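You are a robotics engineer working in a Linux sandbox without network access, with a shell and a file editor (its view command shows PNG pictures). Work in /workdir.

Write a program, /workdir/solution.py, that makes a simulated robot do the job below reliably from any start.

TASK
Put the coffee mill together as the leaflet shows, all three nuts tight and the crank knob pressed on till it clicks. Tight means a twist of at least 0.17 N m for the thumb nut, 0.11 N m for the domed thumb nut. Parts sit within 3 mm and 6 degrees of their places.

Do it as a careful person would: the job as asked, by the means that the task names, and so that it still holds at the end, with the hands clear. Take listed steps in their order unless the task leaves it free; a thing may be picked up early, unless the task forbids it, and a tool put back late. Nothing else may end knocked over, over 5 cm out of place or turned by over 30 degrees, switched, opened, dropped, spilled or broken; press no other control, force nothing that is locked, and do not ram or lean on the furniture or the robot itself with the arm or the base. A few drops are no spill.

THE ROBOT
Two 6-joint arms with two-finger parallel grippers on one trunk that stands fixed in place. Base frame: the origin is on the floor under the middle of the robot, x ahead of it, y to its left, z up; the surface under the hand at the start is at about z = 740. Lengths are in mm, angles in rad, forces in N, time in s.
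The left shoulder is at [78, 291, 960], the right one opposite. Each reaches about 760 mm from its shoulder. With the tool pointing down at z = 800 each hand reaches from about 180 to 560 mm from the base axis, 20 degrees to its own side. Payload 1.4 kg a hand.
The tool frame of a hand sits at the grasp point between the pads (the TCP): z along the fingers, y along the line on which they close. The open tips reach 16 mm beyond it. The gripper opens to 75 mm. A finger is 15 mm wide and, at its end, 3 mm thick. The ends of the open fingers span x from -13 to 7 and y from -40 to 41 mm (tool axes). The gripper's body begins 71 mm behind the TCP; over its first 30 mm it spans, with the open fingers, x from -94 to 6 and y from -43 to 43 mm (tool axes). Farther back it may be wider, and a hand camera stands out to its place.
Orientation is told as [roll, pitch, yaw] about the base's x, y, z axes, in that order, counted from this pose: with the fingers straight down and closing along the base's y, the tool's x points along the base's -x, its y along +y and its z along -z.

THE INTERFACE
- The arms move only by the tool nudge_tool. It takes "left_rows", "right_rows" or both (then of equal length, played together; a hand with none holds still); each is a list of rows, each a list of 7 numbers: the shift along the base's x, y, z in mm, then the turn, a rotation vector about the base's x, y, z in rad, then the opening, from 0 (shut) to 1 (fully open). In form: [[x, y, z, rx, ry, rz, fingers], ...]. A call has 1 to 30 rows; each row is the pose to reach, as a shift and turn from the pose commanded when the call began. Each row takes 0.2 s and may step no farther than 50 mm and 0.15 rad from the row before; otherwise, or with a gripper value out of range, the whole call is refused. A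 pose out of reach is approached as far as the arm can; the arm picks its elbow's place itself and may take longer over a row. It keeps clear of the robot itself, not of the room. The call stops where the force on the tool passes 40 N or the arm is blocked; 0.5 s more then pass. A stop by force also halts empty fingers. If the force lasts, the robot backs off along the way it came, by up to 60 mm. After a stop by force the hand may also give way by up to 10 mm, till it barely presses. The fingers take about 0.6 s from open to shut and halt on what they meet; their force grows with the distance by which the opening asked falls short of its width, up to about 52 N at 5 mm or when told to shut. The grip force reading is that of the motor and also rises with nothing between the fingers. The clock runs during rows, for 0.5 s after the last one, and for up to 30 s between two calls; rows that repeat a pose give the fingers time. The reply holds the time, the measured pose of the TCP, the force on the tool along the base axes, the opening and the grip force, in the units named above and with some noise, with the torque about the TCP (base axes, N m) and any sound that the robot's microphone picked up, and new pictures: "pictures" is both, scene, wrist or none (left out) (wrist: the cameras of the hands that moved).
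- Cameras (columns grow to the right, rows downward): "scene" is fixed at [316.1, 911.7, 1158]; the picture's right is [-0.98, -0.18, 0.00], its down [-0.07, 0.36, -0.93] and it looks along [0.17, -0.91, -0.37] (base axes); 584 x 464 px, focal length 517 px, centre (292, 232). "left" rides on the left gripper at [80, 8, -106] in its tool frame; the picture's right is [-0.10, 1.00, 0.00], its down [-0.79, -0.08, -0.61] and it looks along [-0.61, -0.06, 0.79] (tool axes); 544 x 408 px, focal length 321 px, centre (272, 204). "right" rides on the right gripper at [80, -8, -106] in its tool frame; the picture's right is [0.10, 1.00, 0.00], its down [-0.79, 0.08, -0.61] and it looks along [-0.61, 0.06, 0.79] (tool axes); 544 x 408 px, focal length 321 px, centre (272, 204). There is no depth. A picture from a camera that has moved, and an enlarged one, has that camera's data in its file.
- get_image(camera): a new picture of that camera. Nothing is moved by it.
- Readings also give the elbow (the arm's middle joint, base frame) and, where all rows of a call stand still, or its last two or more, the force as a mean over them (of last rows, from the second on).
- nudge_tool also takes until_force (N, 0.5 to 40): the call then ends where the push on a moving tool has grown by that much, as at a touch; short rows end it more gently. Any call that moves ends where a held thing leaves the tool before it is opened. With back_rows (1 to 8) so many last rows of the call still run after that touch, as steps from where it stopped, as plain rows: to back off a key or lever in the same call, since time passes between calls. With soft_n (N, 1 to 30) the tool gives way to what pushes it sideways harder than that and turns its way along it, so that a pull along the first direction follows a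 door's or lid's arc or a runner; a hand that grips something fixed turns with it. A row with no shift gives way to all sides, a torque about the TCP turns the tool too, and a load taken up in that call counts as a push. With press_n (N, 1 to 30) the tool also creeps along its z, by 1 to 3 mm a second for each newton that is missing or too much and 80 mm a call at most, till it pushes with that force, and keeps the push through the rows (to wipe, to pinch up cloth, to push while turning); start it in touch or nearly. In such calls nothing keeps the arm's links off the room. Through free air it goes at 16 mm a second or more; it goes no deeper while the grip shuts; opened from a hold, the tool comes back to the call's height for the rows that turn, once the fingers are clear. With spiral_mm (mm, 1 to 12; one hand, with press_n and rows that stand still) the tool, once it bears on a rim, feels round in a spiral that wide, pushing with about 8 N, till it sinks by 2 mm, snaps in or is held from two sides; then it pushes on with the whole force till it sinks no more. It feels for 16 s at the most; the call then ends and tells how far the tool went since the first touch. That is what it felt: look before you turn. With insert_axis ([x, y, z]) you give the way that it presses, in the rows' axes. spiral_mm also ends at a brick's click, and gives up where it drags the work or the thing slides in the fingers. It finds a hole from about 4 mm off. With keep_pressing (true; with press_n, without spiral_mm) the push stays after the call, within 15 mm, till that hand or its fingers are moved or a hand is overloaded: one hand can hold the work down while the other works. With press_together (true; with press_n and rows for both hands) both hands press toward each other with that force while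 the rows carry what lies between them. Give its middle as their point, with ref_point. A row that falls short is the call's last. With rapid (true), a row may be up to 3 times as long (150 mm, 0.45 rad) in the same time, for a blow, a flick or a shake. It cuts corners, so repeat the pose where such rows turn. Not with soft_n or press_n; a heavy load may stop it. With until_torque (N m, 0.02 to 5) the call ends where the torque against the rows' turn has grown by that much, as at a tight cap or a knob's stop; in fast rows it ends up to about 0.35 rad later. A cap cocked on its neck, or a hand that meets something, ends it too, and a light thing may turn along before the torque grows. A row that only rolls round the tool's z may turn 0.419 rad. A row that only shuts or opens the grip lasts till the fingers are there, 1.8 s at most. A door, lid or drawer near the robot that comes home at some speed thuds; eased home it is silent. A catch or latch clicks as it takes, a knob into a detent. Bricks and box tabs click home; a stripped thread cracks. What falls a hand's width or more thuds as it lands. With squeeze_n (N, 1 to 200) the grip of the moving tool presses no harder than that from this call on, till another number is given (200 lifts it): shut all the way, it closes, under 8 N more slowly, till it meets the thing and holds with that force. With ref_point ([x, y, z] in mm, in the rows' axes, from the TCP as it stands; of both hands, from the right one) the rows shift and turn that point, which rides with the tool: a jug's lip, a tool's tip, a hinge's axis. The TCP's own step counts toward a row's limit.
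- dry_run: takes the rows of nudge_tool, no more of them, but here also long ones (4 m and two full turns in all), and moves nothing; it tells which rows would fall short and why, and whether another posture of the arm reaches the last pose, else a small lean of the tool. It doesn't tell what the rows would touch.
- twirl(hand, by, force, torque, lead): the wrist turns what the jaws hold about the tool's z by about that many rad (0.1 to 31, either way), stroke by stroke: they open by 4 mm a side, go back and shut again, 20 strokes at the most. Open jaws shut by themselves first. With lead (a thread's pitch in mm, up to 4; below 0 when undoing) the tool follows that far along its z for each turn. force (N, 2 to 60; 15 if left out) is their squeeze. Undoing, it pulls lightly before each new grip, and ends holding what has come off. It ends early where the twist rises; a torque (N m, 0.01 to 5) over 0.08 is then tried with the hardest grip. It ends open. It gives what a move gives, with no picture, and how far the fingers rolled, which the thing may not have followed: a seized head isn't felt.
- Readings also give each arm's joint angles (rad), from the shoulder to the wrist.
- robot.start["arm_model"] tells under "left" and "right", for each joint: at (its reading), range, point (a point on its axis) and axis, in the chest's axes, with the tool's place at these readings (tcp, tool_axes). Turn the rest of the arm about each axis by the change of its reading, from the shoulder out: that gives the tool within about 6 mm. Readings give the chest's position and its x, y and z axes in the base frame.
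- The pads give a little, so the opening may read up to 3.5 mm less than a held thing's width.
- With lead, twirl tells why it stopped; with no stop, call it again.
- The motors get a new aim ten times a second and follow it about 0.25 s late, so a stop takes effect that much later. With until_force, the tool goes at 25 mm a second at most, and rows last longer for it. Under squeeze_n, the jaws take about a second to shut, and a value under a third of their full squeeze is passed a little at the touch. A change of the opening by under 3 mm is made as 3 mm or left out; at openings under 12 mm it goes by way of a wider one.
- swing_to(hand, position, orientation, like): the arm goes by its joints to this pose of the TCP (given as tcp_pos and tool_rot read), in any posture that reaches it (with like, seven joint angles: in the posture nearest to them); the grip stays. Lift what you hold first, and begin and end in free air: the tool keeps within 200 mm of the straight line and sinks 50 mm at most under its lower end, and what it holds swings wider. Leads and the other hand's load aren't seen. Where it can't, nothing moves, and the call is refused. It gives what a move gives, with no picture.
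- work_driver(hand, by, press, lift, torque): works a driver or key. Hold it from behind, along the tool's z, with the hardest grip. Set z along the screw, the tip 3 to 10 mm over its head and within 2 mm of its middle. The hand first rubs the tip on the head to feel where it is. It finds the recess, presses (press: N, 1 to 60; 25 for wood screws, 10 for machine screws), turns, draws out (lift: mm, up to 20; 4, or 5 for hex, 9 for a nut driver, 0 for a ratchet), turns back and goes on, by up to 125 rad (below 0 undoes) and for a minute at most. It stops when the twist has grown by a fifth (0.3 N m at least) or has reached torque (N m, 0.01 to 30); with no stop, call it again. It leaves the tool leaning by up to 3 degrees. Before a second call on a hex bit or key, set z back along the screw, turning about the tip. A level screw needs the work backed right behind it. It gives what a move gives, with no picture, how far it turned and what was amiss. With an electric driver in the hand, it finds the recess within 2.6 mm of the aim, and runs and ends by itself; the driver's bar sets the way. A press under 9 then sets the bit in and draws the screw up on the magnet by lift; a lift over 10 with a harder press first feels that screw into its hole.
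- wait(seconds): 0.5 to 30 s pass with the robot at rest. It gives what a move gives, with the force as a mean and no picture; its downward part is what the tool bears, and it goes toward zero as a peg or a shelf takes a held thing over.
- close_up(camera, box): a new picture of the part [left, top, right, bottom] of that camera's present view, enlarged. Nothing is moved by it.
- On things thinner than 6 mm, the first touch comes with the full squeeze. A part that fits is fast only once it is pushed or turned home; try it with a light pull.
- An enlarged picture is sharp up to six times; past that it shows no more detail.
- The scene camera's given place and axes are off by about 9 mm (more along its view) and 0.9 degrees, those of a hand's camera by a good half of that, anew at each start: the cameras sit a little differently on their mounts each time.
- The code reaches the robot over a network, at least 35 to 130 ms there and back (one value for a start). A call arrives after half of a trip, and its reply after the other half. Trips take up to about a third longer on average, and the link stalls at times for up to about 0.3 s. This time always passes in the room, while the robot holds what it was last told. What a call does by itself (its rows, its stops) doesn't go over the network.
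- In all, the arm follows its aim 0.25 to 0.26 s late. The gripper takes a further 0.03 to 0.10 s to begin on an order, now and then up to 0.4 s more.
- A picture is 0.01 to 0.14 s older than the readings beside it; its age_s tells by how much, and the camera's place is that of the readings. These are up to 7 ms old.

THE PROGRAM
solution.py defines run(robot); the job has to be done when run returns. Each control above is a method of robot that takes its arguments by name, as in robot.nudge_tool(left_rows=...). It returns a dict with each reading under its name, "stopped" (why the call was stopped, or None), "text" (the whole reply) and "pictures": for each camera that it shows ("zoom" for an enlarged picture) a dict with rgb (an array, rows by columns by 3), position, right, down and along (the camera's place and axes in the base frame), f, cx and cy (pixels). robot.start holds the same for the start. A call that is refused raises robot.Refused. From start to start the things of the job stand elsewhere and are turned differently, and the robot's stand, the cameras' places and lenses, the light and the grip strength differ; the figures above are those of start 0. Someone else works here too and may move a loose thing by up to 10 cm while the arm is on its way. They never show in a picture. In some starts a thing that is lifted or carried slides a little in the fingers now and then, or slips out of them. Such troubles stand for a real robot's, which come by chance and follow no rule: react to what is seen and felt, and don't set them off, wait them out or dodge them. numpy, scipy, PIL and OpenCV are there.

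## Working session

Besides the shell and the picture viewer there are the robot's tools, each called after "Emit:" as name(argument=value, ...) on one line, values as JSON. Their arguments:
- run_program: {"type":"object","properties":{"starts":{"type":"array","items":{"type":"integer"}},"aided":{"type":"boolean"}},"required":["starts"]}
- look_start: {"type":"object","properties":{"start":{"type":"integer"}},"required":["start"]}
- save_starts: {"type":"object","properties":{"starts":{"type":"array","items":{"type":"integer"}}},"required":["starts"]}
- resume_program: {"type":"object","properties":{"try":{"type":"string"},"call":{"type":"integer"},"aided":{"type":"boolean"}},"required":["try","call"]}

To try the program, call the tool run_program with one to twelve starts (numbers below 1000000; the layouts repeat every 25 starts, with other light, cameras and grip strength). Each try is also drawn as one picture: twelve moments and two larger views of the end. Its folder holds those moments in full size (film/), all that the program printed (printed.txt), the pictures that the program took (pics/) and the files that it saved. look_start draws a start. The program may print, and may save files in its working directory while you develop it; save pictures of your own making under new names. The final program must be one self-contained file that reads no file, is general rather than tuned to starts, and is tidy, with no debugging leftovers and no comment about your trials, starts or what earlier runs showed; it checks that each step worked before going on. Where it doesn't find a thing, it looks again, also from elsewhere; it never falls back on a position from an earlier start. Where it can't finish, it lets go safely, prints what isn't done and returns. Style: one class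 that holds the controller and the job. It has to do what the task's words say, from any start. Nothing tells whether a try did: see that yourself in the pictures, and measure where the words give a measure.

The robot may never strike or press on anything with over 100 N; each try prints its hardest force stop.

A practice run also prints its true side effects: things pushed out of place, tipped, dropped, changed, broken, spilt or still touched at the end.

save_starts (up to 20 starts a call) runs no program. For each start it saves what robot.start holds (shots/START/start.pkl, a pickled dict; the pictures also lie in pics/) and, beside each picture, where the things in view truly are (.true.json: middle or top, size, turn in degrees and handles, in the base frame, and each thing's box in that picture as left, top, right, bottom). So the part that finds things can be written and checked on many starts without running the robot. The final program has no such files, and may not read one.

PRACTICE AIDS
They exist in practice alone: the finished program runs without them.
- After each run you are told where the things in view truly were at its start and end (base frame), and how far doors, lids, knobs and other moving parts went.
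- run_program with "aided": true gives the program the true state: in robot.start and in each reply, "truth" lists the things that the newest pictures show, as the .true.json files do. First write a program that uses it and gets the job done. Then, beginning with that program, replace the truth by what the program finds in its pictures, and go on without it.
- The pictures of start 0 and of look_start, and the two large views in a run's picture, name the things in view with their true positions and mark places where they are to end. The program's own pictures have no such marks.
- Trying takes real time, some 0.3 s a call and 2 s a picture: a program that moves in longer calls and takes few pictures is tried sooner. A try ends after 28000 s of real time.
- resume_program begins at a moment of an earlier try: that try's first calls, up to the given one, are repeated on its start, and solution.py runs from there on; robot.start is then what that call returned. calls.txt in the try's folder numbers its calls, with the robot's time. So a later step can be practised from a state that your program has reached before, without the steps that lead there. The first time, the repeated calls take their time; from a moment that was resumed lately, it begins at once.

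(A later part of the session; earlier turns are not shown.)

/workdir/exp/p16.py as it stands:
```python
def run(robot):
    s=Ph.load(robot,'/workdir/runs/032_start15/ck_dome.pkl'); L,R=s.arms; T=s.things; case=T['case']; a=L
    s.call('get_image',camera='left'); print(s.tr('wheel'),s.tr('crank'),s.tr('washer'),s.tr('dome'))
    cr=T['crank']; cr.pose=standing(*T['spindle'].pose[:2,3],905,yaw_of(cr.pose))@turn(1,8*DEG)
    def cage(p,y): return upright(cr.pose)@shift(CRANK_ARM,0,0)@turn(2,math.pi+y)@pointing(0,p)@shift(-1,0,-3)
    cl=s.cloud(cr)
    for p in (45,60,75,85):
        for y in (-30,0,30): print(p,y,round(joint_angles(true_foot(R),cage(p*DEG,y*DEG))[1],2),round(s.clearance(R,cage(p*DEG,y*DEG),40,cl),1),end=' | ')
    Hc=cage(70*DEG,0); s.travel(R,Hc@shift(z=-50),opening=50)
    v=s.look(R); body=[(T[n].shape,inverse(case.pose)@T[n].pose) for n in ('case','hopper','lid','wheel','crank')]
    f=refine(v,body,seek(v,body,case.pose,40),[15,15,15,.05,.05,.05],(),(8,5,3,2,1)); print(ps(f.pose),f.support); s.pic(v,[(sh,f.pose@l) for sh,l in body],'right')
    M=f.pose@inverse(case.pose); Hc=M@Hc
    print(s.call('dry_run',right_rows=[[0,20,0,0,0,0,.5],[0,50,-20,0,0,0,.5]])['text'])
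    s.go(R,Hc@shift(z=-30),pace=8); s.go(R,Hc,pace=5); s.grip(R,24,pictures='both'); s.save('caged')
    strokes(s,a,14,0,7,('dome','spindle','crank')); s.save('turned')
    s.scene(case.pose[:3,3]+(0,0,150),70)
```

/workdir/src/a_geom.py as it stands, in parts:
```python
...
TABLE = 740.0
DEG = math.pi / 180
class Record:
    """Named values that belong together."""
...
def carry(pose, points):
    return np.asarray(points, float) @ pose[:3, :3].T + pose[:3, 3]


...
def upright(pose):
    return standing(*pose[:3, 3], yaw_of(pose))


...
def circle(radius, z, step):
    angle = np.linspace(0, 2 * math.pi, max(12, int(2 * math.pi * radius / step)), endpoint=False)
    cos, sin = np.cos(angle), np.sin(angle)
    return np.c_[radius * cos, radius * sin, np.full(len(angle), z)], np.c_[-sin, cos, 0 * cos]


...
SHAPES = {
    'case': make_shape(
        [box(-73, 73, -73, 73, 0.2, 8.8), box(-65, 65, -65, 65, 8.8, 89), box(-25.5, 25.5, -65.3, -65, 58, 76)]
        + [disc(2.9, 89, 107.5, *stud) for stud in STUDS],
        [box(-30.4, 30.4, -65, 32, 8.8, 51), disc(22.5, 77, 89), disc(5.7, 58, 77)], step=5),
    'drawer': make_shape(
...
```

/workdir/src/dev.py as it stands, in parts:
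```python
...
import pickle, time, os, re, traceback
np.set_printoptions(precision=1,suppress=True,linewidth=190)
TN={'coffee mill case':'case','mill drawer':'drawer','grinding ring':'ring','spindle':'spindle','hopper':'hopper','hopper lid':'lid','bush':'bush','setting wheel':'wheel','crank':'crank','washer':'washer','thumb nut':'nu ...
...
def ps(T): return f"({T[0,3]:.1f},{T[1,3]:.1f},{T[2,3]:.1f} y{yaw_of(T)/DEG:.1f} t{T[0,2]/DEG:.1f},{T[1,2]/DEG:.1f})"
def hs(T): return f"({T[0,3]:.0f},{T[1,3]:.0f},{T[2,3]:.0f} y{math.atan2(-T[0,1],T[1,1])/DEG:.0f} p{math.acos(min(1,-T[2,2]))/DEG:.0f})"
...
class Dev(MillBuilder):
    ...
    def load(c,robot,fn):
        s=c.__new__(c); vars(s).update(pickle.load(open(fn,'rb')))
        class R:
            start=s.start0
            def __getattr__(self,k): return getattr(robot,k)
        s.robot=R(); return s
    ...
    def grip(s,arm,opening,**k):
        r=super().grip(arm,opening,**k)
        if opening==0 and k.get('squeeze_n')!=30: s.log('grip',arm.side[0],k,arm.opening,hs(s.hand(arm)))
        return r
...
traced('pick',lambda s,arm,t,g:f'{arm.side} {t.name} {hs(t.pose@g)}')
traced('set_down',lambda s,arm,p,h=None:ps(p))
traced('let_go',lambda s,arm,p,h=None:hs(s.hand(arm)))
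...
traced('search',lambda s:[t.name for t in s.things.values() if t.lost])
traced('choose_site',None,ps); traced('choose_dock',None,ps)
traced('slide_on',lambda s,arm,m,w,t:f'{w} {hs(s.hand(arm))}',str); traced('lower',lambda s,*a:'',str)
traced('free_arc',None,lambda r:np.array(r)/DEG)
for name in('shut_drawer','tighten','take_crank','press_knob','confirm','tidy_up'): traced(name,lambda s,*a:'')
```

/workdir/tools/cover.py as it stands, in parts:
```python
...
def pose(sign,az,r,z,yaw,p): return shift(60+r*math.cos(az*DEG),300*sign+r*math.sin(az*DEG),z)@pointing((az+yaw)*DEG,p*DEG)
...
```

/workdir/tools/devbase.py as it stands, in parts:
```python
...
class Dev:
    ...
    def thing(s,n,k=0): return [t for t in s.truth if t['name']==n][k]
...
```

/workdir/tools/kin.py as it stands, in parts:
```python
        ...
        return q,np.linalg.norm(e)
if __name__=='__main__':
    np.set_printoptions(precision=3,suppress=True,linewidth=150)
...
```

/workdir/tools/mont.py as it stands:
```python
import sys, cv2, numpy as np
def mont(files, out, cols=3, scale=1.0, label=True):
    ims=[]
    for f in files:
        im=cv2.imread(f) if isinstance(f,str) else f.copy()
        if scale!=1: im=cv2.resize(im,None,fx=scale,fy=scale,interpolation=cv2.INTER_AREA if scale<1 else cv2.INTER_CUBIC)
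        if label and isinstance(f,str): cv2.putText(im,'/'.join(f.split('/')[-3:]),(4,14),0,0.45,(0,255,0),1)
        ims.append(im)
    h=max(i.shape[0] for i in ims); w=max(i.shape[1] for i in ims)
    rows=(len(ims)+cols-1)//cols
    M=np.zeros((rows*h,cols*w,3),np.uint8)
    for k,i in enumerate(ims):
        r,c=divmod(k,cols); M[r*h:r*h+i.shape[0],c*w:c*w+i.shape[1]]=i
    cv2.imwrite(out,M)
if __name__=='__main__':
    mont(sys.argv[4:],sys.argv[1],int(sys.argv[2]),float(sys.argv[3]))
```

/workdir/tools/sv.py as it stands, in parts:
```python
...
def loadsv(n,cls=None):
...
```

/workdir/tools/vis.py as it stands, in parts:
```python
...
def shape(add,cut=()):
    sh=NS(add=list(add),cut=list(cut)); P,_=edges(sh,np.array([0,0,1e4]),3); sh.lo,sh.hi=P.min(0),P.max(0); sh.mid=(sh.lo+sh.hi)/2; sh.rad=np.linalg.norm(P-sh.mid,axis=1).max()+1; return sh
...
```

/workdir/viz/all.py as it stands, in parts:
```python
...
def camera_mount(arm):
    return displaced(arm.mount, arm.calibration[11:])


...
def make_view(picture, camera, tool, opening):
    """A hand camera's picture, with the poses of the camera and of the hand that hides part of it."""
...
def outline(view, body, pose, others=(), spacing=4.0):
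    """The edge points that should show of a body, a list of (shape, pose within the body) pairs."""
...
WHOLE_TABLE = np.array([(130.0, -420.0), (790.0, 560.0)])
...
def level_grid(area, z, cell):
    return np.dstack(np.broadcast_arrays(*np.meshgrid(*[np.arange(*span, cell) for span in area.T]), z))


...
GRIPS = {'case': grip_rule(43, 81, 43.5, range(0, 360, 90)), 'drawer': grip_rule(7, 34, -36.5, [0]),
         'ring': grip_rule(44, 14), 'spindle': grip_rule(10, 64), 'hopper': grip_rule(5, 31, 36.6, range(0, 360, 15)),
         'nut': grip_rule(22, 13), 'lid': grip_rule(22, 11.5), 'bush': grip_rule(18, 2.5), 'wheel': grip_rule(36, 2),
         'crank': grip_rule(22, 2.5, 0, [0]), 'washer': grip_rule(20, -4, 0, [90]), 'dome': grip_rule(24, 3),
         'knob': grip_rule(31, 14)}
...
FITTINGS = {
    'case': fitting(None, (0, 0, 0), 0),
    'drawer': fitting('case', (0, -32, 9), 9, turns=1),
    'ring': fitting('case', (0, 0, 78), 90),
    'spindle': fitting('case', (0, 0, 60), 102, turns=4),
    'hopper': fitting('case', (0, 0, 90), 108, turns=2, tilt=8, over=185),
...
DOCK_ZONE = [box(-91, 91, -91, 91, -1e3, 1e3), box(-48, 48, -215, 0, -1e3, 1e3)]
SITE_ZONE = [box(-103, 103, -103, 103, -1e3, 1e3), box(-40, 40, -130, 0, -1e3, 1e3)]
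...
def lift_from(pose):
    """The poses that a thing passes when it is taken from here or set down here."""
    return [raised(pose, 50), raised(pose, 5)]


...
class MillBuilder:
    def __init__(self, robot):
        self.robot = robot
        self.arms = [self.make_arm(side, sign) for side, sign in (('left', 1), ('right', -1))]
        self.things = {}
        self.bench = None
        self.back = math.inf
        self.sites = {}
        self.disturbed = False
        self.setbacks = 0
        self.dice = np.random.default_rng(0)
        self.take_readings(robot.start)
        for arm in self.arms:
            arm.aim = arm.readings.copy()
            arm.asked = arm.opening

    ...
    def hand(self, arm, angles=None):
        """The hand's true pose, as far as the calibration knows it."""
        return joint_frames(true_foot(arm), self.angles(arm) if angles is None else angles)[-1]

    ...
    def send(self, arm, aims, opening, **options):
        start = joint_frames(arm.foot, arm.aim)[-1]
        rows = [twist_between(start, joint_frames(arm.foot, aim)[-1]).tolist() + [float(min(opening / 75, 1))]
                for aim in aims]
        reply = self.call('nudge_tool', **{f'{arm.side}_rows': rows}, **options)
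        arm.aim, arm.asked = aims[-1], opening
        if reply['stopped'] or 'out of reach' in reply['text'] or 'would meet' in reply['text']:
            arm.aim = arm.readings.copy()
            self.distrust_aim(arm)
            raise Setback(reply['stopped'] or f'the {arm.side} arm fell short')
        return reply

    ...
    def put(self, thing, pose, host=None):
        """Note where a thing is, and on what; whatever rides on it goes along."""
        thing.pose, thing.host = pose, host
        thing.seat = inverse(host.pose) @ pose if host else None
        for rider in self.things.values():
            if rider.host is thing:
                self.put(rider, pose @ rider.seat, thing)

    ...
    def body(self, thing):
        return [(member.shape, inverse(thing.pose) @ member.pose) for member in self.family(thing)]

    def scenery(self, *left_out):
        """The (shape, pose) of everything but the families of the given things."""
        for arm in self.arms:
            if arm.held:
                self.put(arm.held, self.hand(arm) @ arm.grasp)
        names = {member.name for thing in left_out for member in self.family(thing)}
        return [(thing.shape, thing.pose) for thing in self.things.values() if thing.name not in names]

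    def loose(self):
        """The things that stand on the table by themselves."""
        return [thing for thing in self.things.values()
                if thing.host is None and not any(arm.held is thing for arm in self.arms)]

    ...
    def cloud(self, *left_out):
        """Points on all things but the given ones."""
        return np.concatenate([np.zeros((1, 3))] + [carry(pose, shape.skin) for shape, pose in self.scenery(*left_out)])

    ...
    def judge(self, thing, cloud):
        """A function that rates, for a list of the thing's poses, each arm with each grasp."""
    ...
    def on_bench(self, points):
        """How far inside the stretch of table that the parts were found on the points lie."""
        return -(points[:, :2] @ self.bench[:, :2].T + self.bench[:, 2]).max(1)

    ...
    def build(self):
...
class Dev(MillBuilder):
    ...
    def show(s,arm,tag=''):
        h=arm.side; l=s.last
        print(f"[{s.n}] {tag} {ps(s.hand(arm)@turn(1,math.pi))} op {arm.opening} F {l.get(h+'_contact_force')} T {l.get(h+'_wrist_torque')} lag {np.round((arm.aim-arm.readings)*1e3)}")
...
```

```bash
cd /workdir; ls runs/039_start112; cat runs/039_start112/log.txt | head -40; cat tools/sv.py; cat tools/t4.py
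```

```text
calls.txt
ck_0024_surveyed.pkl
film
film.png
log.txt
pics
printed.txt
solution.py
survey.pkl
[24 60s] find lid 167  (310.0,356.0,740.0 y0.0 t0.0,0.0) T@0(313,361,740 y85 t0)
[24 60s] find hopper 143/142/138  (460.0,302.0,740.0 y-95.1 t0.0,0.0) T@0(463,310,740 y-93 t0)
[24 60s] find case 119/116/107  (360.0,148.0,740.0 y-93.4 t0.0,0.0) T@0(368,153,740 y-92 t0)
[24 60s] find drawer 134/104/82  (207.9,181.9,740.0 y-22.8 t0.0,0.0) T@0(215,182,740 y-20 t0)
[24 60s] find ring 140  (492.0,34.0,740.0 y0.0 t0.0,0.0) T@0(497,40,740 y4 t0)
[24 60s] find wheel 200  (230.0,-18.0,740.0 y0.0 t0.0,0.0) T@0(242,-16,740 y65 t0)
[24 60s] find rack 107/104  (358.0,-180.0,740.0 y0.0 t0.0,0.0) T@24
[24 60s] find block 146/123/94  (515.9,-58.5,740.0 y-95.6 t0.0,0.0) T@24
[24 60s] find knob 156  (388.0,4.0,740.0 y0.0 t0.0,0.0) T@0(396,8,740 y-94 t0)
[24 60s] find first nut 185  (315.9,-108.0,740.0 y0.0 t0.0,0.0) T@0(326,-104,740 y-32 t0)(484,94,740 y14 t0)
[24 60s] find second nut 160  (475.9,90.0,740.0 y0.0 t0.0,0.0) T@0(326,-104,740 y-32 t0)(484,94,740 y14 t0)
[24 60s] find bush 180  (402.0,-52.0,740.0 y0.0 t0.0,0.0) T@0(411,-48,740 y-63 t0)
[24 60s] find crank 133/118/102  (231.6,317.3,740.0 y132.0 t0.0,0.0) T@0(210,349,740 y133 t0)
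[24 60s] find dome 144/110/101  (514.0,190.0,740.0 y0.0 t0.0,0.0) T@0(520,195,740 y-66 t0)
"""offline survey data"""
import sys,glob,pickle,json,time
sys.path.insert(0,'/workdir/tools')
open('/workdir/viz/all.py','w').write(''.join(open(f).read() for f in sorted(glob.glob('/workdir/src/[a-z]_*.py'))+['/workdir/src/dev.py']))
exec(compile(open('/workdir/viz/all.py').read(),'/workdir/viz/all.py','exec'))
from mont import mont
TN['spindle block']='block'
def loadsv(n,cls=None):
    d=pickle.load(open(sorted(glob.glob(f'/workdir/runs/*_start{n}/survey.pkl'))[-1],'rb'))
    for p in list(d['start']['pictures'].values())+[l['pic'] for l in d['log']]: p['rgb']=cv2.imdecode(p['rgb'],1)
    s=(cls or MillBuilder)(Record(start=d['start'])); views=[]
    for l in d['log']:
        a=s.arms[l['side']=='right']; a.push=l['push']; a.opening=l['opening']; views.append(s.look(a,picture=l['pic']))
    T={}
    for t in d['truth']:
        k=TN.get(t['name'])
        if k=='nut' and k in T and length(T[k][:2,3]-t['centre'][:2])>8: k='nut2'
        if k and k not in T: T[k]=tpose(t)
    if 'spindle' in T: T['block']=standing(*T['spindle'][:2,3],740,yaw_of(T['spindle']))
    pegs=[t['centre'] for t in d['truth'] if t['name']=='bamboo peg']
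    return s,views,T,pegs
from sv import *
class B(MillBuilder):
    def find(s,t,views,*a):
        r=super().find(t,views,*a); t.rated=sorted([x[0] for x in r],reverse=True); return r
for n in map(int,sys.argv[1:]):
    s,views,T,pegs=loadsv(n,B); t0=time.time(); s.take_stock(views); out=[]
    ks=[k for k in ('lid','hopper','case','drawer','ring') if k in T]
    A=np.array([T[k][:2,3] for k in ks]); Bp=np.array([s.things[k].pose[:2,3] for k in ks])
    H=(A-A.mean(0)).T@(Bp-Bp.mean(0)); th=math.atan2(H[0,1]-H[1,0],H[0,0]+H[1,1]); M=standing(*Bp.mean(0),0,th)@shift(*-A.mean(0)); es=[]
    for t in s.loose():
        k=t.kind; tr=[M@T[q] for q in (k,k+'2') if q in T]; P=t.pose
        e=min((length(P[:2,3]-Q[:2,3]),wrapped(yaw_of(P)-yaw_of(Q),math.pi if k=='hopper' else 2*math.pi)/DEG if LOOKS[k][1] else 0) for Q in tr) if tr else (0,0); es.append(e[0])
        out.append(f'{k[:4]} '+'/'.join(f'{x*100:.0f}' for x in t.rated[:2])+('?' if t.lost else '')+(f' ERR({e[0]:.0f},{e[1]:.0f})' if e[0]>4 or abs(e[1])>4 else ''))
    print(n,f'e{np.median(es):.1f}',' '.join(out),f'{time.time()-t0:.0f}s',flush=True)
    pickle.dump(dict(M=M,cams=[(v.camera,v.tool) for v in views],things=s.things,cal=[a.calibration for a in s.arms]),open(f'/workdir/viz/cal{n}.pkl','wb'))
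```

```bash
cd /workdir; python - <<'E'
s=open('src/dev.py').read()
s=s.replace("np.set_printoptions(","import sys, types\nsys.modules['devmod']=types.ModuleType('devmod'); sys.modules['devmod'].Record=Record; Record.__module__='devmod'\nnp.set_printoptions(",1)
open('src/dev.py','w').write(s)
s=open('tools/t4.py').read()
s=s.replace("things=s.things,cal","T=T,things=s.things,cal")
open('tools/t4.py','w').write(s)
E
cd tools; export OMP_NUM_THREADS=1; (python t4.py $(seq 112 123) > /tmp/a.txt 2>&1 &) ; sleep 2; python t4.py $(seq 100 111) > /tmp/b.txt 2>&1; sleep 20; cat /tmp/a.txt; cat /tmp/b.txt | grep -c .; grep -E 'ERR|\?' /tmp/b.txt
```

```text
112 e0.9 lid 167 hopp 143/142 case 119/116 draw 134/104 ring 140 whee 200 rack 107/104 bloc 146/123 knob 156 nut 185 nut 160 bush 180 cran 133/118 dome 144/110 42s
113 e1.3 lid 188 hopp 156/155 case 132/125 draw 150/120 ring 171 whee 198 rack 114/110 bloc 146/119 knob 138/95 nut 182/177 nut 177 bush 186 cran 123/112 dome 146 40s
114 e1.1 lid 189 hopp 161/161 case 143/136 draw 171/139 ring 178 whee 177 rack 109/106 bloc 146/120 knob 156 nut 177/161 nut 161 bush 195 cran 131/117 dome 127/100 38s
115 e0.7 lid 192 hopp 160/159 case 145/134 draw 155/129 ring 163 whee 189 rack 110/108 bloc 145/119 knob 160 nut 190 nut 163 bush 166 cran 128/112 dome 155/125 35s
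116 e1.4 lid 204 hopp 168/168 case 131/117 draw 160/127 ring 183 whee 176 rack 111/108 bloc 151/122 knob 146 nut 166/161 nut 161 bush 183 cran 142/125 dome 127/108 35s
117 e1.0 lid 198 hopp 164/164 case 147/134 draw 174/140 ring 172 whee 153 rack 111/108 bloc 152/125 knob 153 nut 183/166 nut 166 bush 190 cran 135/123 dome 154 35s
118 e0.7 lid 208 hopp 171/171 case 145/132 draw 172/138 ring 187 whee 200 rack 94/93 bloc 150/123 knob 157 nut 188/187 nut 187 bush 172 cran 152/134 dome 143/105 38s
119 e1.0 lid 202 hopp 172/172 case 137/130 draw 164/136 ring 186 whee 200 rack 120/118 bloc 146/122 knob 138/96 nut 179/169 nut 169 bush 186 cran 139/126 dome 163 36s
120 e0.7 lid 185 hopp 163/162 case 140/133 draw 165/138 ring 178 whee 179 rack 112/110 bloc 150/125 knob 148 nut 170/168 nut 168 bush 198 cran 149/126 dome 142 35s
121 e7.6 lid 184 hopp 133/132 ERR(4,-2) case 118/113 ERR(5,178) draw 160/124 ERR(5,-2) ring 109/80? ERR(8,0) whee 197 ERR(10,0) rack 95/92 bloc 147/123 ERR(13,-2) knob 155/75 ERR(12,0) nut 187 ERR(10,0) nut 127/91 ERR(7,0) bush 187 ERR(8,0) cran 151/129 ERR(4,-1) dome 158 ERR(8,0) 36s
122 e1.2 lid 166 hopp 145/144 case 121/121 ERR(0,90) draw 133/111 ring 165 whee 184 rack 97/96 bloc 144/121 knob 141/95 nut 153/148 nut 148 bush 168 cran 136/119 dome 138/101 36s
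12
103 e1.2 lid 193 hopp 173/173 case 130/121 draw 165/139 ring 131 whee 205 rack 92/91 bloc 149/130 knob 145 nut 181 nut 114/83? bush 152/136 cran 154/139 dome 149 32s
108 e1.1 lid 196 hopp 165/165 case 142/133 draw 168/138 ring 166 whee 195 rack 104/102 bloc 147/126 knob 140/89 nut 165 nut 142 bush 109/108? ERR(409,0) cran 143/130 dome 150 34s
110 e8.3 lid 176 ERR(5,0) hopp 115/114 ERR(8,1) case 114/109 ERR(4,2) draw 134/116 ring 89/88? ERR(14,0) whee 134 ERR(10,0) rack 92/90 bloc 146/122 ERR(8,2) knob 142/89 ERR(9,0) nut 178 ERR(9,0) nut 154 ERR(9,0) bush 169 ERR(9,0) cran 124/118 dome 142/90 ERR(7,0) 34s
111 e0.8 lid 195 hopp 175/175 case 151/142 draw 172/137 ring 191 whee 186 rack 111/108 bloc 144/118 knob 163 nut 188/171 nut 171 bush 135 cran 140/130 dome 106/104? ERR(25,0) 33s
```

```bash
cd /workdir; cat > tools/dry.py <<'E'
"""offline kinematic dry run: dry.py [-v] starts"""
from sv import *
import io,contextlib
V='-v' in sys.argv
class Dry(MillBuilder):
    t=0; depth=0
    def log(s,*a):
        s.lines.append(f'[{s.t:.0f}s c{time.process_time()-s.c0:.0f}]'+' '*s.depth+' '.join(map(str,a)))
        if V: print(s.lines[-1],file=sys.stderr)
    def call(s,control,**a):
        s.t+=.15
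        if control!='nudge_tool': return {}
        arm=s.arms['right_rows' in a]; rows=a[arm.side+'_rows']; s.t+=.5+.2*len(rows); op=rows[-1][6]*75; r={'stopped':None,'text':''}
        if abs(op-arm.asked)>1:
            s.t+=.6; arm.opening=op
            if op==0 and a.get('squeeze_n'):
                s.t+=.5; arm.opening=GRIPS[s.cur.kind].width-1 if arm.side=='left' or s.cur.kind!='knob' or s.cur.host is None else 40
                r['heard']='snap'
        return r
    def drive(s,arm,path,opening=None,touching=False,rest=1,**o):
        r=super().drive(arm,path,opening,True,rest,**o); arm.push=np.zeros(6); arm.readings=path[-1]-arm.calibration[5:11]; arm.aim=arm.readings.copy()
        if o.get('rapid') and touching:
            arm.twist=.05+max(0,s.cur.turned-6.2)*8 ; arm.twist=min(arm.twist,.25 if not s.hard else .4)
        return r
    def grip(s,arm,opening,**o):
        s.hard=o.get('squeeze_n')==200; return super().grip(arm,opening,**o)
    def shows(s,arm,thing):
        lens=make_view(s.robot.start['pictures'][arm.side],s.hand(arm)@camera_mount(arm),s.hand(arm),arm.opening); o=s.scenery(thing)
        return len(outline(lens,s.body(thing),thing.pose,o,spacing=2).pixels)
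    def sight(s,arm,thing,radius=10,spread=None):
        n=s.shows(arm,thing); s.t+=.2
        if n<40: s.log('POORVIEW',thing.name,n,arm.side,hs(s.hand(arm)))
        return thing.pose if n>=10 else None
    def sight_held(s,arm):
        n=s.shows(arm,arm.held); s.t+=.2
        if n<25: s.log('POORVIEW held',arm.held.name,n)
    def locate(s,arm,thing,recheck=False): super().locate(arm,thing)
    def review(s,arm): s.t+=.2
    def search(s):
        for t in s.things.values(): t.lost=False
        s.disturbed=False
    def survey(s): s.t=60
    def pick(s,arm,t,g): s.cur=t; s.log('pick',arm.side,t.name,hs(t.pose@g)); super().pick(arm,t,g)
    def attempt(s,thing,step):
        s.log('=====',thing.name); s.cur=thing
        def logged(t):
            try: return step(t)
            except Setback as e: s.log('SETBACK',thing.name,e,'<',' '.join(f.name for f in traceback.extract_tb(e.__traceback__)[1:] if f.name!='wrapper')); raise
        return super().attempt(thing,logged)
def tr(name,show=None,result=None):
    def wrapper(s,*a,**k):
        if show: s.log(name,show(s,*a,**k))
        s.depth+=1
        try: r=getattr(MillBuilder,name)(s,*a,**k)
        finally: s.depth-=1
        if result: s.log(name,'->',result(r))
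        return r
    setattr(Dry,name,wrapper)
tr('set_down',lambda s,arm,p,h=None:ps(p)); tr('let_go',lambda s,arm,p,h=None:hs(s.hand(arm))); tr('relay',lambda s,t:t.name)
tr('choose_site',None,ps); tr('choose_dock',None,ps); tr('free_arc',None,lambda r:np.array(r)/DEG); tr('slide_on',lambda s,*a:'')
def setup(n,cls=Dry):
    s,views,T,pegs=loadsv(n,cls); d=pickle.load(open(f'/workdir/viz/cal{n}.pkl','rb')); s.lines=[]; s.c0=time.process_time()
    s.things=d['things']
    for a,c in zip(s.arms,d['cal']): a.calibration=c; a.aim=a.readings.copy(); a.asked=a.opening
    for t in s.loose():
        t.shape=SHAPES[t.kind]
        k={'first nut':'nut','second nut':'nut2'}.get(t.name,t.name)
        if k in T: s.put(t,d['M']@T[k])
        t.lost=False
    o=np.concatenate([carry(t.pose,t.shape.outline) for t in s.loose()])
    s.bench,s.back=ConvexHull(o[:,:2]).equations,o[:,0].max()+10
    return s
if __name__=='__main__':
  for n in [int(a) for a in sys.argv[1:] if a!='-v']:
    s=setup(n); s.log('case',ps(s.things['case'].pose)); b=io.StringIO()
    try:
        with contextlib.redirect_stdout(b): s.build()
    except Exception: s.log('CRASH',traceback.format_exc()[-900:])
    open(f'/workdir/viz/dry{n}.txt','w').write('\n'.join(s.lines))
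    c=lambda k:sum(k in l for l in s.lines)
    print(n,f'{s.t:.0f}s cpu{time.process_time()-s.c0:.0f}','relays',c('relay'),'casemoves',c(' case ('),'setbacks',c('SETBACK'),'poor',c('POORVIEW'),'crash',c('CRASH'),b.getvalue().split('\n')[-2:][0][:70],flush=True)
E
cd tools; export OMP_NUM_THREADS=1; timeout 500 python dry.py -v 112 2>&1 | cut -c1-220 | head -120
```

```text
[0s c0]case (360.9,149.8,740.0 y-92.5 t0.0,0.0)
[60s c0]===== drawer
[60s c8]choose_site -> (366.0,134.0,740.0 y-106.0 t0.0,0.0)
[60s c10]choose_dock -> (360.9,149.8,740.0 y-15.0 t0.0,0.0)
[60s c10]pick left case (317,154,838 y-92 p13)
[77s c10]set_down (360.9,149.8,740.0 y-15.0 t0.0,0.0)
[86s c10] let_go (348,108,824 y-15 p13)
[89s c10]relay drawer
[89s c11]SETBACK drawer there is no free spot for the drawer < finish_drawer put_drawer_in fetch relay
[89s c19]choose_site -> (366.0,134.0,740.0 y-106.0 t0.0,0.0)
[89s c20]choose_dock -> (360.9,149.8,740.0 y-15.0 t0.0,0.0)
[89s c20]relay drawer
[89s c20]SETBACK drawer there is no free spot for the drawer < finish_drawer put_drawer_in fetch relay
[89s c28]choose_site -> (366.0,134.0,740.0 y-106.0 t0.0,0.0)
[89s c30]choose_dock -> (360.9,149.8,740.0 y-15.0 t0.0,0.0)
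[89s c30]relay drawer
[89s c30]SETBACK drawer there is no free spot for the drawer < finish_drawer put_drawer_in fetch relay
[89s c38]choose_site -> (366.0,134.0,740.0 y-106.0 t0.0,0.0)
[89s c39]choose_dock -> (360.9,149.8,740.0 y-15.0 t0.0,0.0)
[89s c39]relay drawer
[89s c40]SETBACK drawer there is no free spot for the drawer < finish_drawer put_drawer_in fetch relay
[89s c48]choose_site -> (366.0,134.0,740.0 y-106.0 t0.0,0.0)
[89s c50]choose_dock -> (360.9,149.8,740.0 y-15.0 t0.0,0.0)
[89s c50]relay drawer
[89s c50]SETBACK drawer there is no free spot for the drawer < finish_drawer put_drawer_in fetch relay
[89s c59]choose_site -> (366.0,134.0,740.0 y-106.0 t0.0,0.0)
[89s c61]choose_dock -> (360.9,149.8,740.0 y-15.0 t0.0,0.0)
[89s c61]relay drawer
[89s c61]SETBACK drawer there is no free spot for the drawer < finish_drawer put_drawer_in fetch relay
[89s c70]choose_site -> (366.0,134.0,740.0 y-106.0 t0.0,0.0)
[89s c72]choose_dock -> (360.9,149.8,740.0 y-15.0 t0.0,0.0)
[89s c72]relay drawer
[89s c72]SETBACK drawer there is no free spot for the drawer < finish_drawer put_drawer_in fetch relay
[89s c81]choose_site -> (366.0,134.0,740.0 y-106.0 t0.0,0.0)
[89s c83]choose_dock -> (360.9,149.8,740.0 y-15.0 t0.0,0.0)
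[89s c83]relay drawer
[89s c83]SETBACK drawer there is no free spot for the drawer < finish_drawer put_drawer_in fetch relay
112 94s cpu83 relays 16 casemoves 1 setbacks 8 poor 0 crash 0 Not done: case, drawer, ring, spindle, hopper, first nut, second nut, 
```

```bash
cd /workdir/tools; cat > top.py <<'E'
from dry import *
def top(s,title='',k=.62):
    W,H=int(960*k),int(640*k); im=np.full((H,W,3),255,np.uint8)
    P=lambda p:np.c_[(540-np.asarray(p)[:,1])*k,(720-np.asarray(p)[:,0])*k].astype(np.int32)
    for a in s.arms:
        for r in (55,400,500,600): cv2.circle(im,tuple(int(v) for v in P([a.foot[:2,3]])[0]),int(r*k),(215,215,215),1)
    g=level_grid(WHOLE_TABLE,TABLE,4).reshape(-1,3); b=s.on_bench(g)
    for p in P(g[np.abs(b)<1.5]): cv2.circle(im,tuple(int(v) for v in p),0,(0,160,0))
    for name,zone,c in(('dock',DOCK_ZONE,(255,0,0)),('site',SITE_ZONE,(0,0,255))):
        if name in s.sites:
            for z in zone: cv2.polylines(im,[P(carry(s.sites[name],[(z.low[0],z.low[1],0),(z.high[0],z.low[1],0),(z.high[0],z.high[1],0),(z.low[0],z.high[1],0)]))],True,c)
    for t in s.things.values():
        cv2.polylines(im,[P(carry(t.pose,t.shape.outline))],True,(0,0,0))
        if t.kind in('case','drawer'): cv2.polylines(im,[P(carry(t.pose,[(0,0,0),(0,-80,0)]))],False,(0,120,255),2)
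        if t.host is None: cv2.putText(im,t.kind[:4],tuple(int(v) for v in P([t.pose[:2,3]])[0]+(-12,3)),0,.33,(160,0,0))
    cv2.putText(im,title,(5,15),0,.5,(0,0,0)); return im
def sheet(ims,fn,cols=3):
    ims=ims+[ims[0]*0+255]*(-len(ims)%cols); cv2.imwrite(fn,np.vstack([np.hstack(ims[i:i+cols]) for i in range(0,len(ims),cols)]))
if __name__=='__main__': sheet([top(setup(int(n)),n,.5) for n in sys.argv[1:]],'/workdir/viz/top.png',4)
E
export OMP_NUM_THREADS=1; python top.py $(seq 100 123)
```

```text
(no output)
```

View /workdir/viz/top.png

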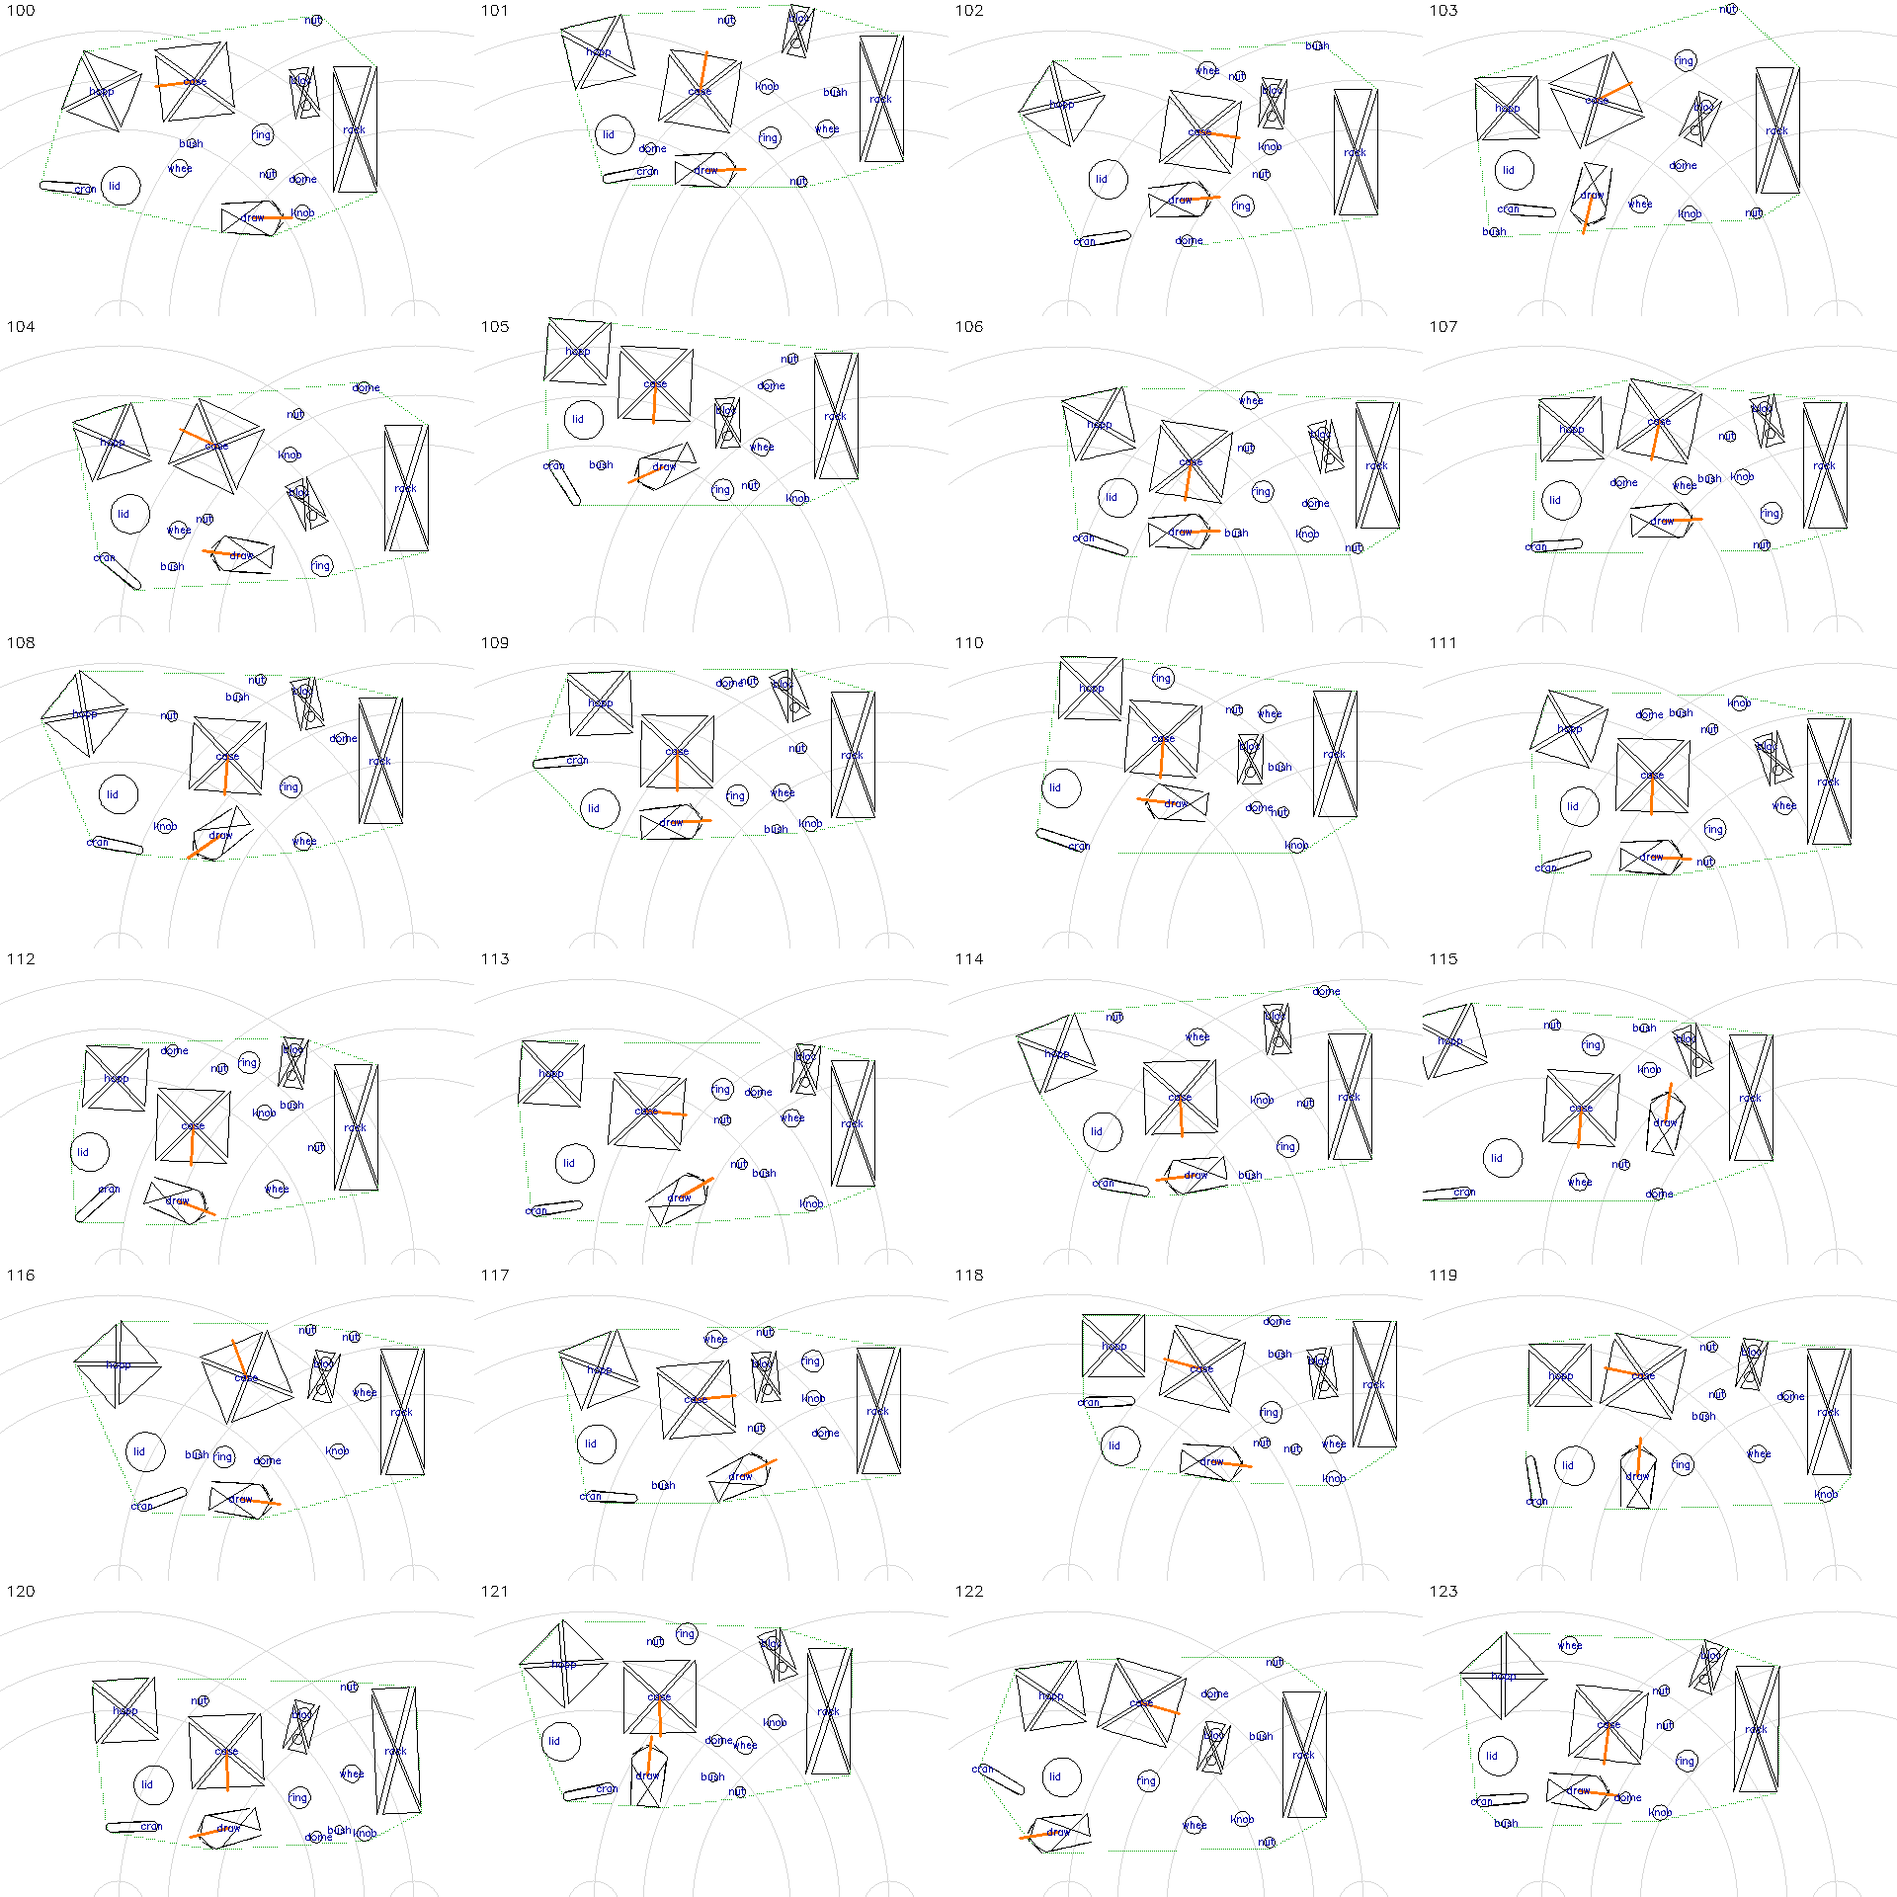

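```bash
cd /workdir/tools; cat > t8.py <<'E'
from top import *
for n in range(100,124):
    s=setup(n); out=[]
    for name in FITTINGS:
        t=s.things[name]; r=GRIPS[t.kind]; sc=s.judge(t,s.cloud(t))(lift_from(upright(t.pose)))
        f=lambda a:(str(r.pitches[sc[a]>-1e9].min()) if sc[a].max()>-1e9 else '-')
        out.append(f'{t.kind[:3]} {f(0):>2}/{f(1):<2}')
    print(n,' '.join(out),flush=True)
E
export OMP_NUM_THREADS=1; time python t8.py
```

```text
100 cas  0/-  dra  0/0  rin  0/0  spi 45/25 hop  0/-  nut  0/0  nut  -/-  lid  0/45 bus  0/35 whe  0/25 cra  0/-  was 45/35 dom  0/0  kno  0/0 
101 cas  0/45 dra  0/0  rin 25/0  spi  -/45 hop  0/-  nut  0/0  nut  -/-  lid  0/-  bus  -/0  whe 35/0  cra  0/-  was  -/35 dom  0/35 kno 35/25
102 cas  0/13 dra  0/0  rin  0/0  spi 45/0  hop  0/-  nut  0/0  nut  -/25 lid  0/35 bus  -/25 whe  -/-  cra  0/35 was 45/35 dom  0/0  kno 25/0 
103 cas  0/-  dra  0/25 rin 35/45 spi 25/25 hop  0/-  nut  0/0  nut  -/-  lid  0/-  bus  0/-  whe  0/0  cra  0/-  was 35/35 dom  0/0  kno  0/0 
104 cas  0/25 dra  0/0  rin  0/0  spi  0/0  hop  0/-  nut 35/0  nut  0/0  lid  0/45 bus  0/0  whe  0/25 cra  0/-  was 35/35 dom  -/0  kno 13/0 
105 cas  0/-  dra  0/35 rin  0/0  spi 25/35 hop 35/-  nut  0/0  nut  -/35 lid  0/-  bus  0/-  whe  0/0  cra  0/-  was 35/35 dom 45/25 kno  0/0 
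106 cas  0/13 dra  0/0  rin  0/0  spi  -/0  hop  0/-  nut 35/0  nut 25/0  lid  0/25 bus  0/0  whe 45/25 cra  0/-  was  -/35 dom 25/0  kno 25/0 
107 cas  0/35 dra  0/0  rin 25/0  spi  -/0  hop  0/-  nut  0/0  nut 25/0  lid  0/45 bus  0/0  whe 25/0  cra  0/45 was  -/35 dom  0/25 kno  0/0 
108 cas  0/25 dra  0/13 rin  0/0  spi  -/35 hop  0/-  nut  0/-  nut  -/45 lid  0/-  bus  -/-  whe  0/0  cra  0/-  was  -/35 dom 45/0  kno  0/25
109 cas  0/35 dra  0/13 rin  0/0  spi  -/35 hop  0/-  nut 35/0  nut 45/45 lid  0/-  bus  0/0  whe  0/0  cra  0/-  was  -/35 dom 45/45 kno  0/0 
110 cas  0/35 dra  0/25 rin  -/-  spi 35/0  hop  0/-  nut  0/0  nut  -/25 lid  0/-  bus 35/0  whe  -/13 cra  0/35 was 35/35 dom  0/0  kno  0/0 
111 cas  0/13 dra  0/0  rin  0/0  spi 45/0  hop  0/-  nut 35/25 nut  0/0  lid  0/35 bus 35/35 whe 35/0  cra  0/-  was  -/35 dom  -/-  kno  -/25
112 cas  0/25 dra  -/-  rin  0/25 spi 35/0  hop  0/-  nut  0/0  nut  0/25 lid  0/-  bus  0/0  whe  0/0  cra  -/-  was 35/35 dom  0/-  kno  0/0 
113 cas  0/35 dra  0/0  rin  0/0  spi 45/0  hop  0/-  nut  0/0  nut  0/0  lid  0/-  bus  0/0  whe  0/0  cra  -/-  was 35/35 dom  0/0  kno  0/0 
114 cas  0/13 dra  0/0  rin  0/0  spi  -/25 hop  0/-  nut 35/0  nut  0/-  lid  0/35 bus  0/0  whe 25/-  cra  0/25 was  -/35 dom  -/35 kno 13/0 
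115 cas  0/45 dra  0/13 rin  0/-  spi 25/35 hop  0/-  nut  0/-  nut  0/0  lid  0/-  bus 25/-  whe  0/25 cra  0/-  was  -/-  dom  0/0  kno  0/25
116 cas 13/25 dra  0/0  rin  0/0  spi 45/0  hop  0/-  nut  -/25 nut  -/25 lid  0/35 bus  0/0  whe 45/0  cra  0/-  was 35/35 dom  0/0  kno  0/0 
117 cas  0/25 dra  0/0  rin 45/0  spi 35/25 hop  0/-  nut  -/35 nut  0/0  lid  0/45 bus  0/13 whe 45/-  cra  0/45 was 35/35 dom 25/0  kno 35/0 
118 cas  0/25 dra  0/0  rin 25/0  spi  -/0  hop  0/-  nut  0/0  nut 25/0  lid  0/25 bus  -/13 whe 35/0  cra  0/-  was  -/35 dom  -/25 kno 35/0 
119 cas  0/35 dra  0/13 rin  0/0  spi 45/0  hop  0/-  nut 35/25 nut 25/0  lid  0/35 bus  0/0  whe  0/0  cra  0/-  was 45/35 dom 45/0  kno 35/0 
120 cas  0/13 dra  0/0  rin  0/0  spi 25/0  hop  0/-  nut 45/0  nut 13/-  lid  0/35 bus  0/0  whe 25/0  cra  0/25 was 35/35 dom  -/0  kno  -/0 
121 cas  0/45 dra  0/35 rin  -/-  spi 45/35 hop  0/-  nut  0/0  nut  -/-  lid  0/-  bus  0/0  whe  0/0  cra  0/-  was  -/-  dom  0/0  kno 25/0 
122 cas  0/35 dra  -/-  rin  0/0  spi  0/0  hop  0/-  nut  0/-  nut 45/0  lid  0/-  bus 25/0  whe  0/45 cra  0/-  was 35/35 dom 25/0  kno  0/0 
123 cas  0/35 dra  0/-  rin  0/0  spi 45/35 hop  0/-  nut  0/25 nut  0/0  lid  0/-  bus  0/-  whe 25/-  cra  0/-  was 35/35 dom  0/13 kno  0/0 
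real	2m37.432s
user	2m36.970s
sys	0m0.388s
```

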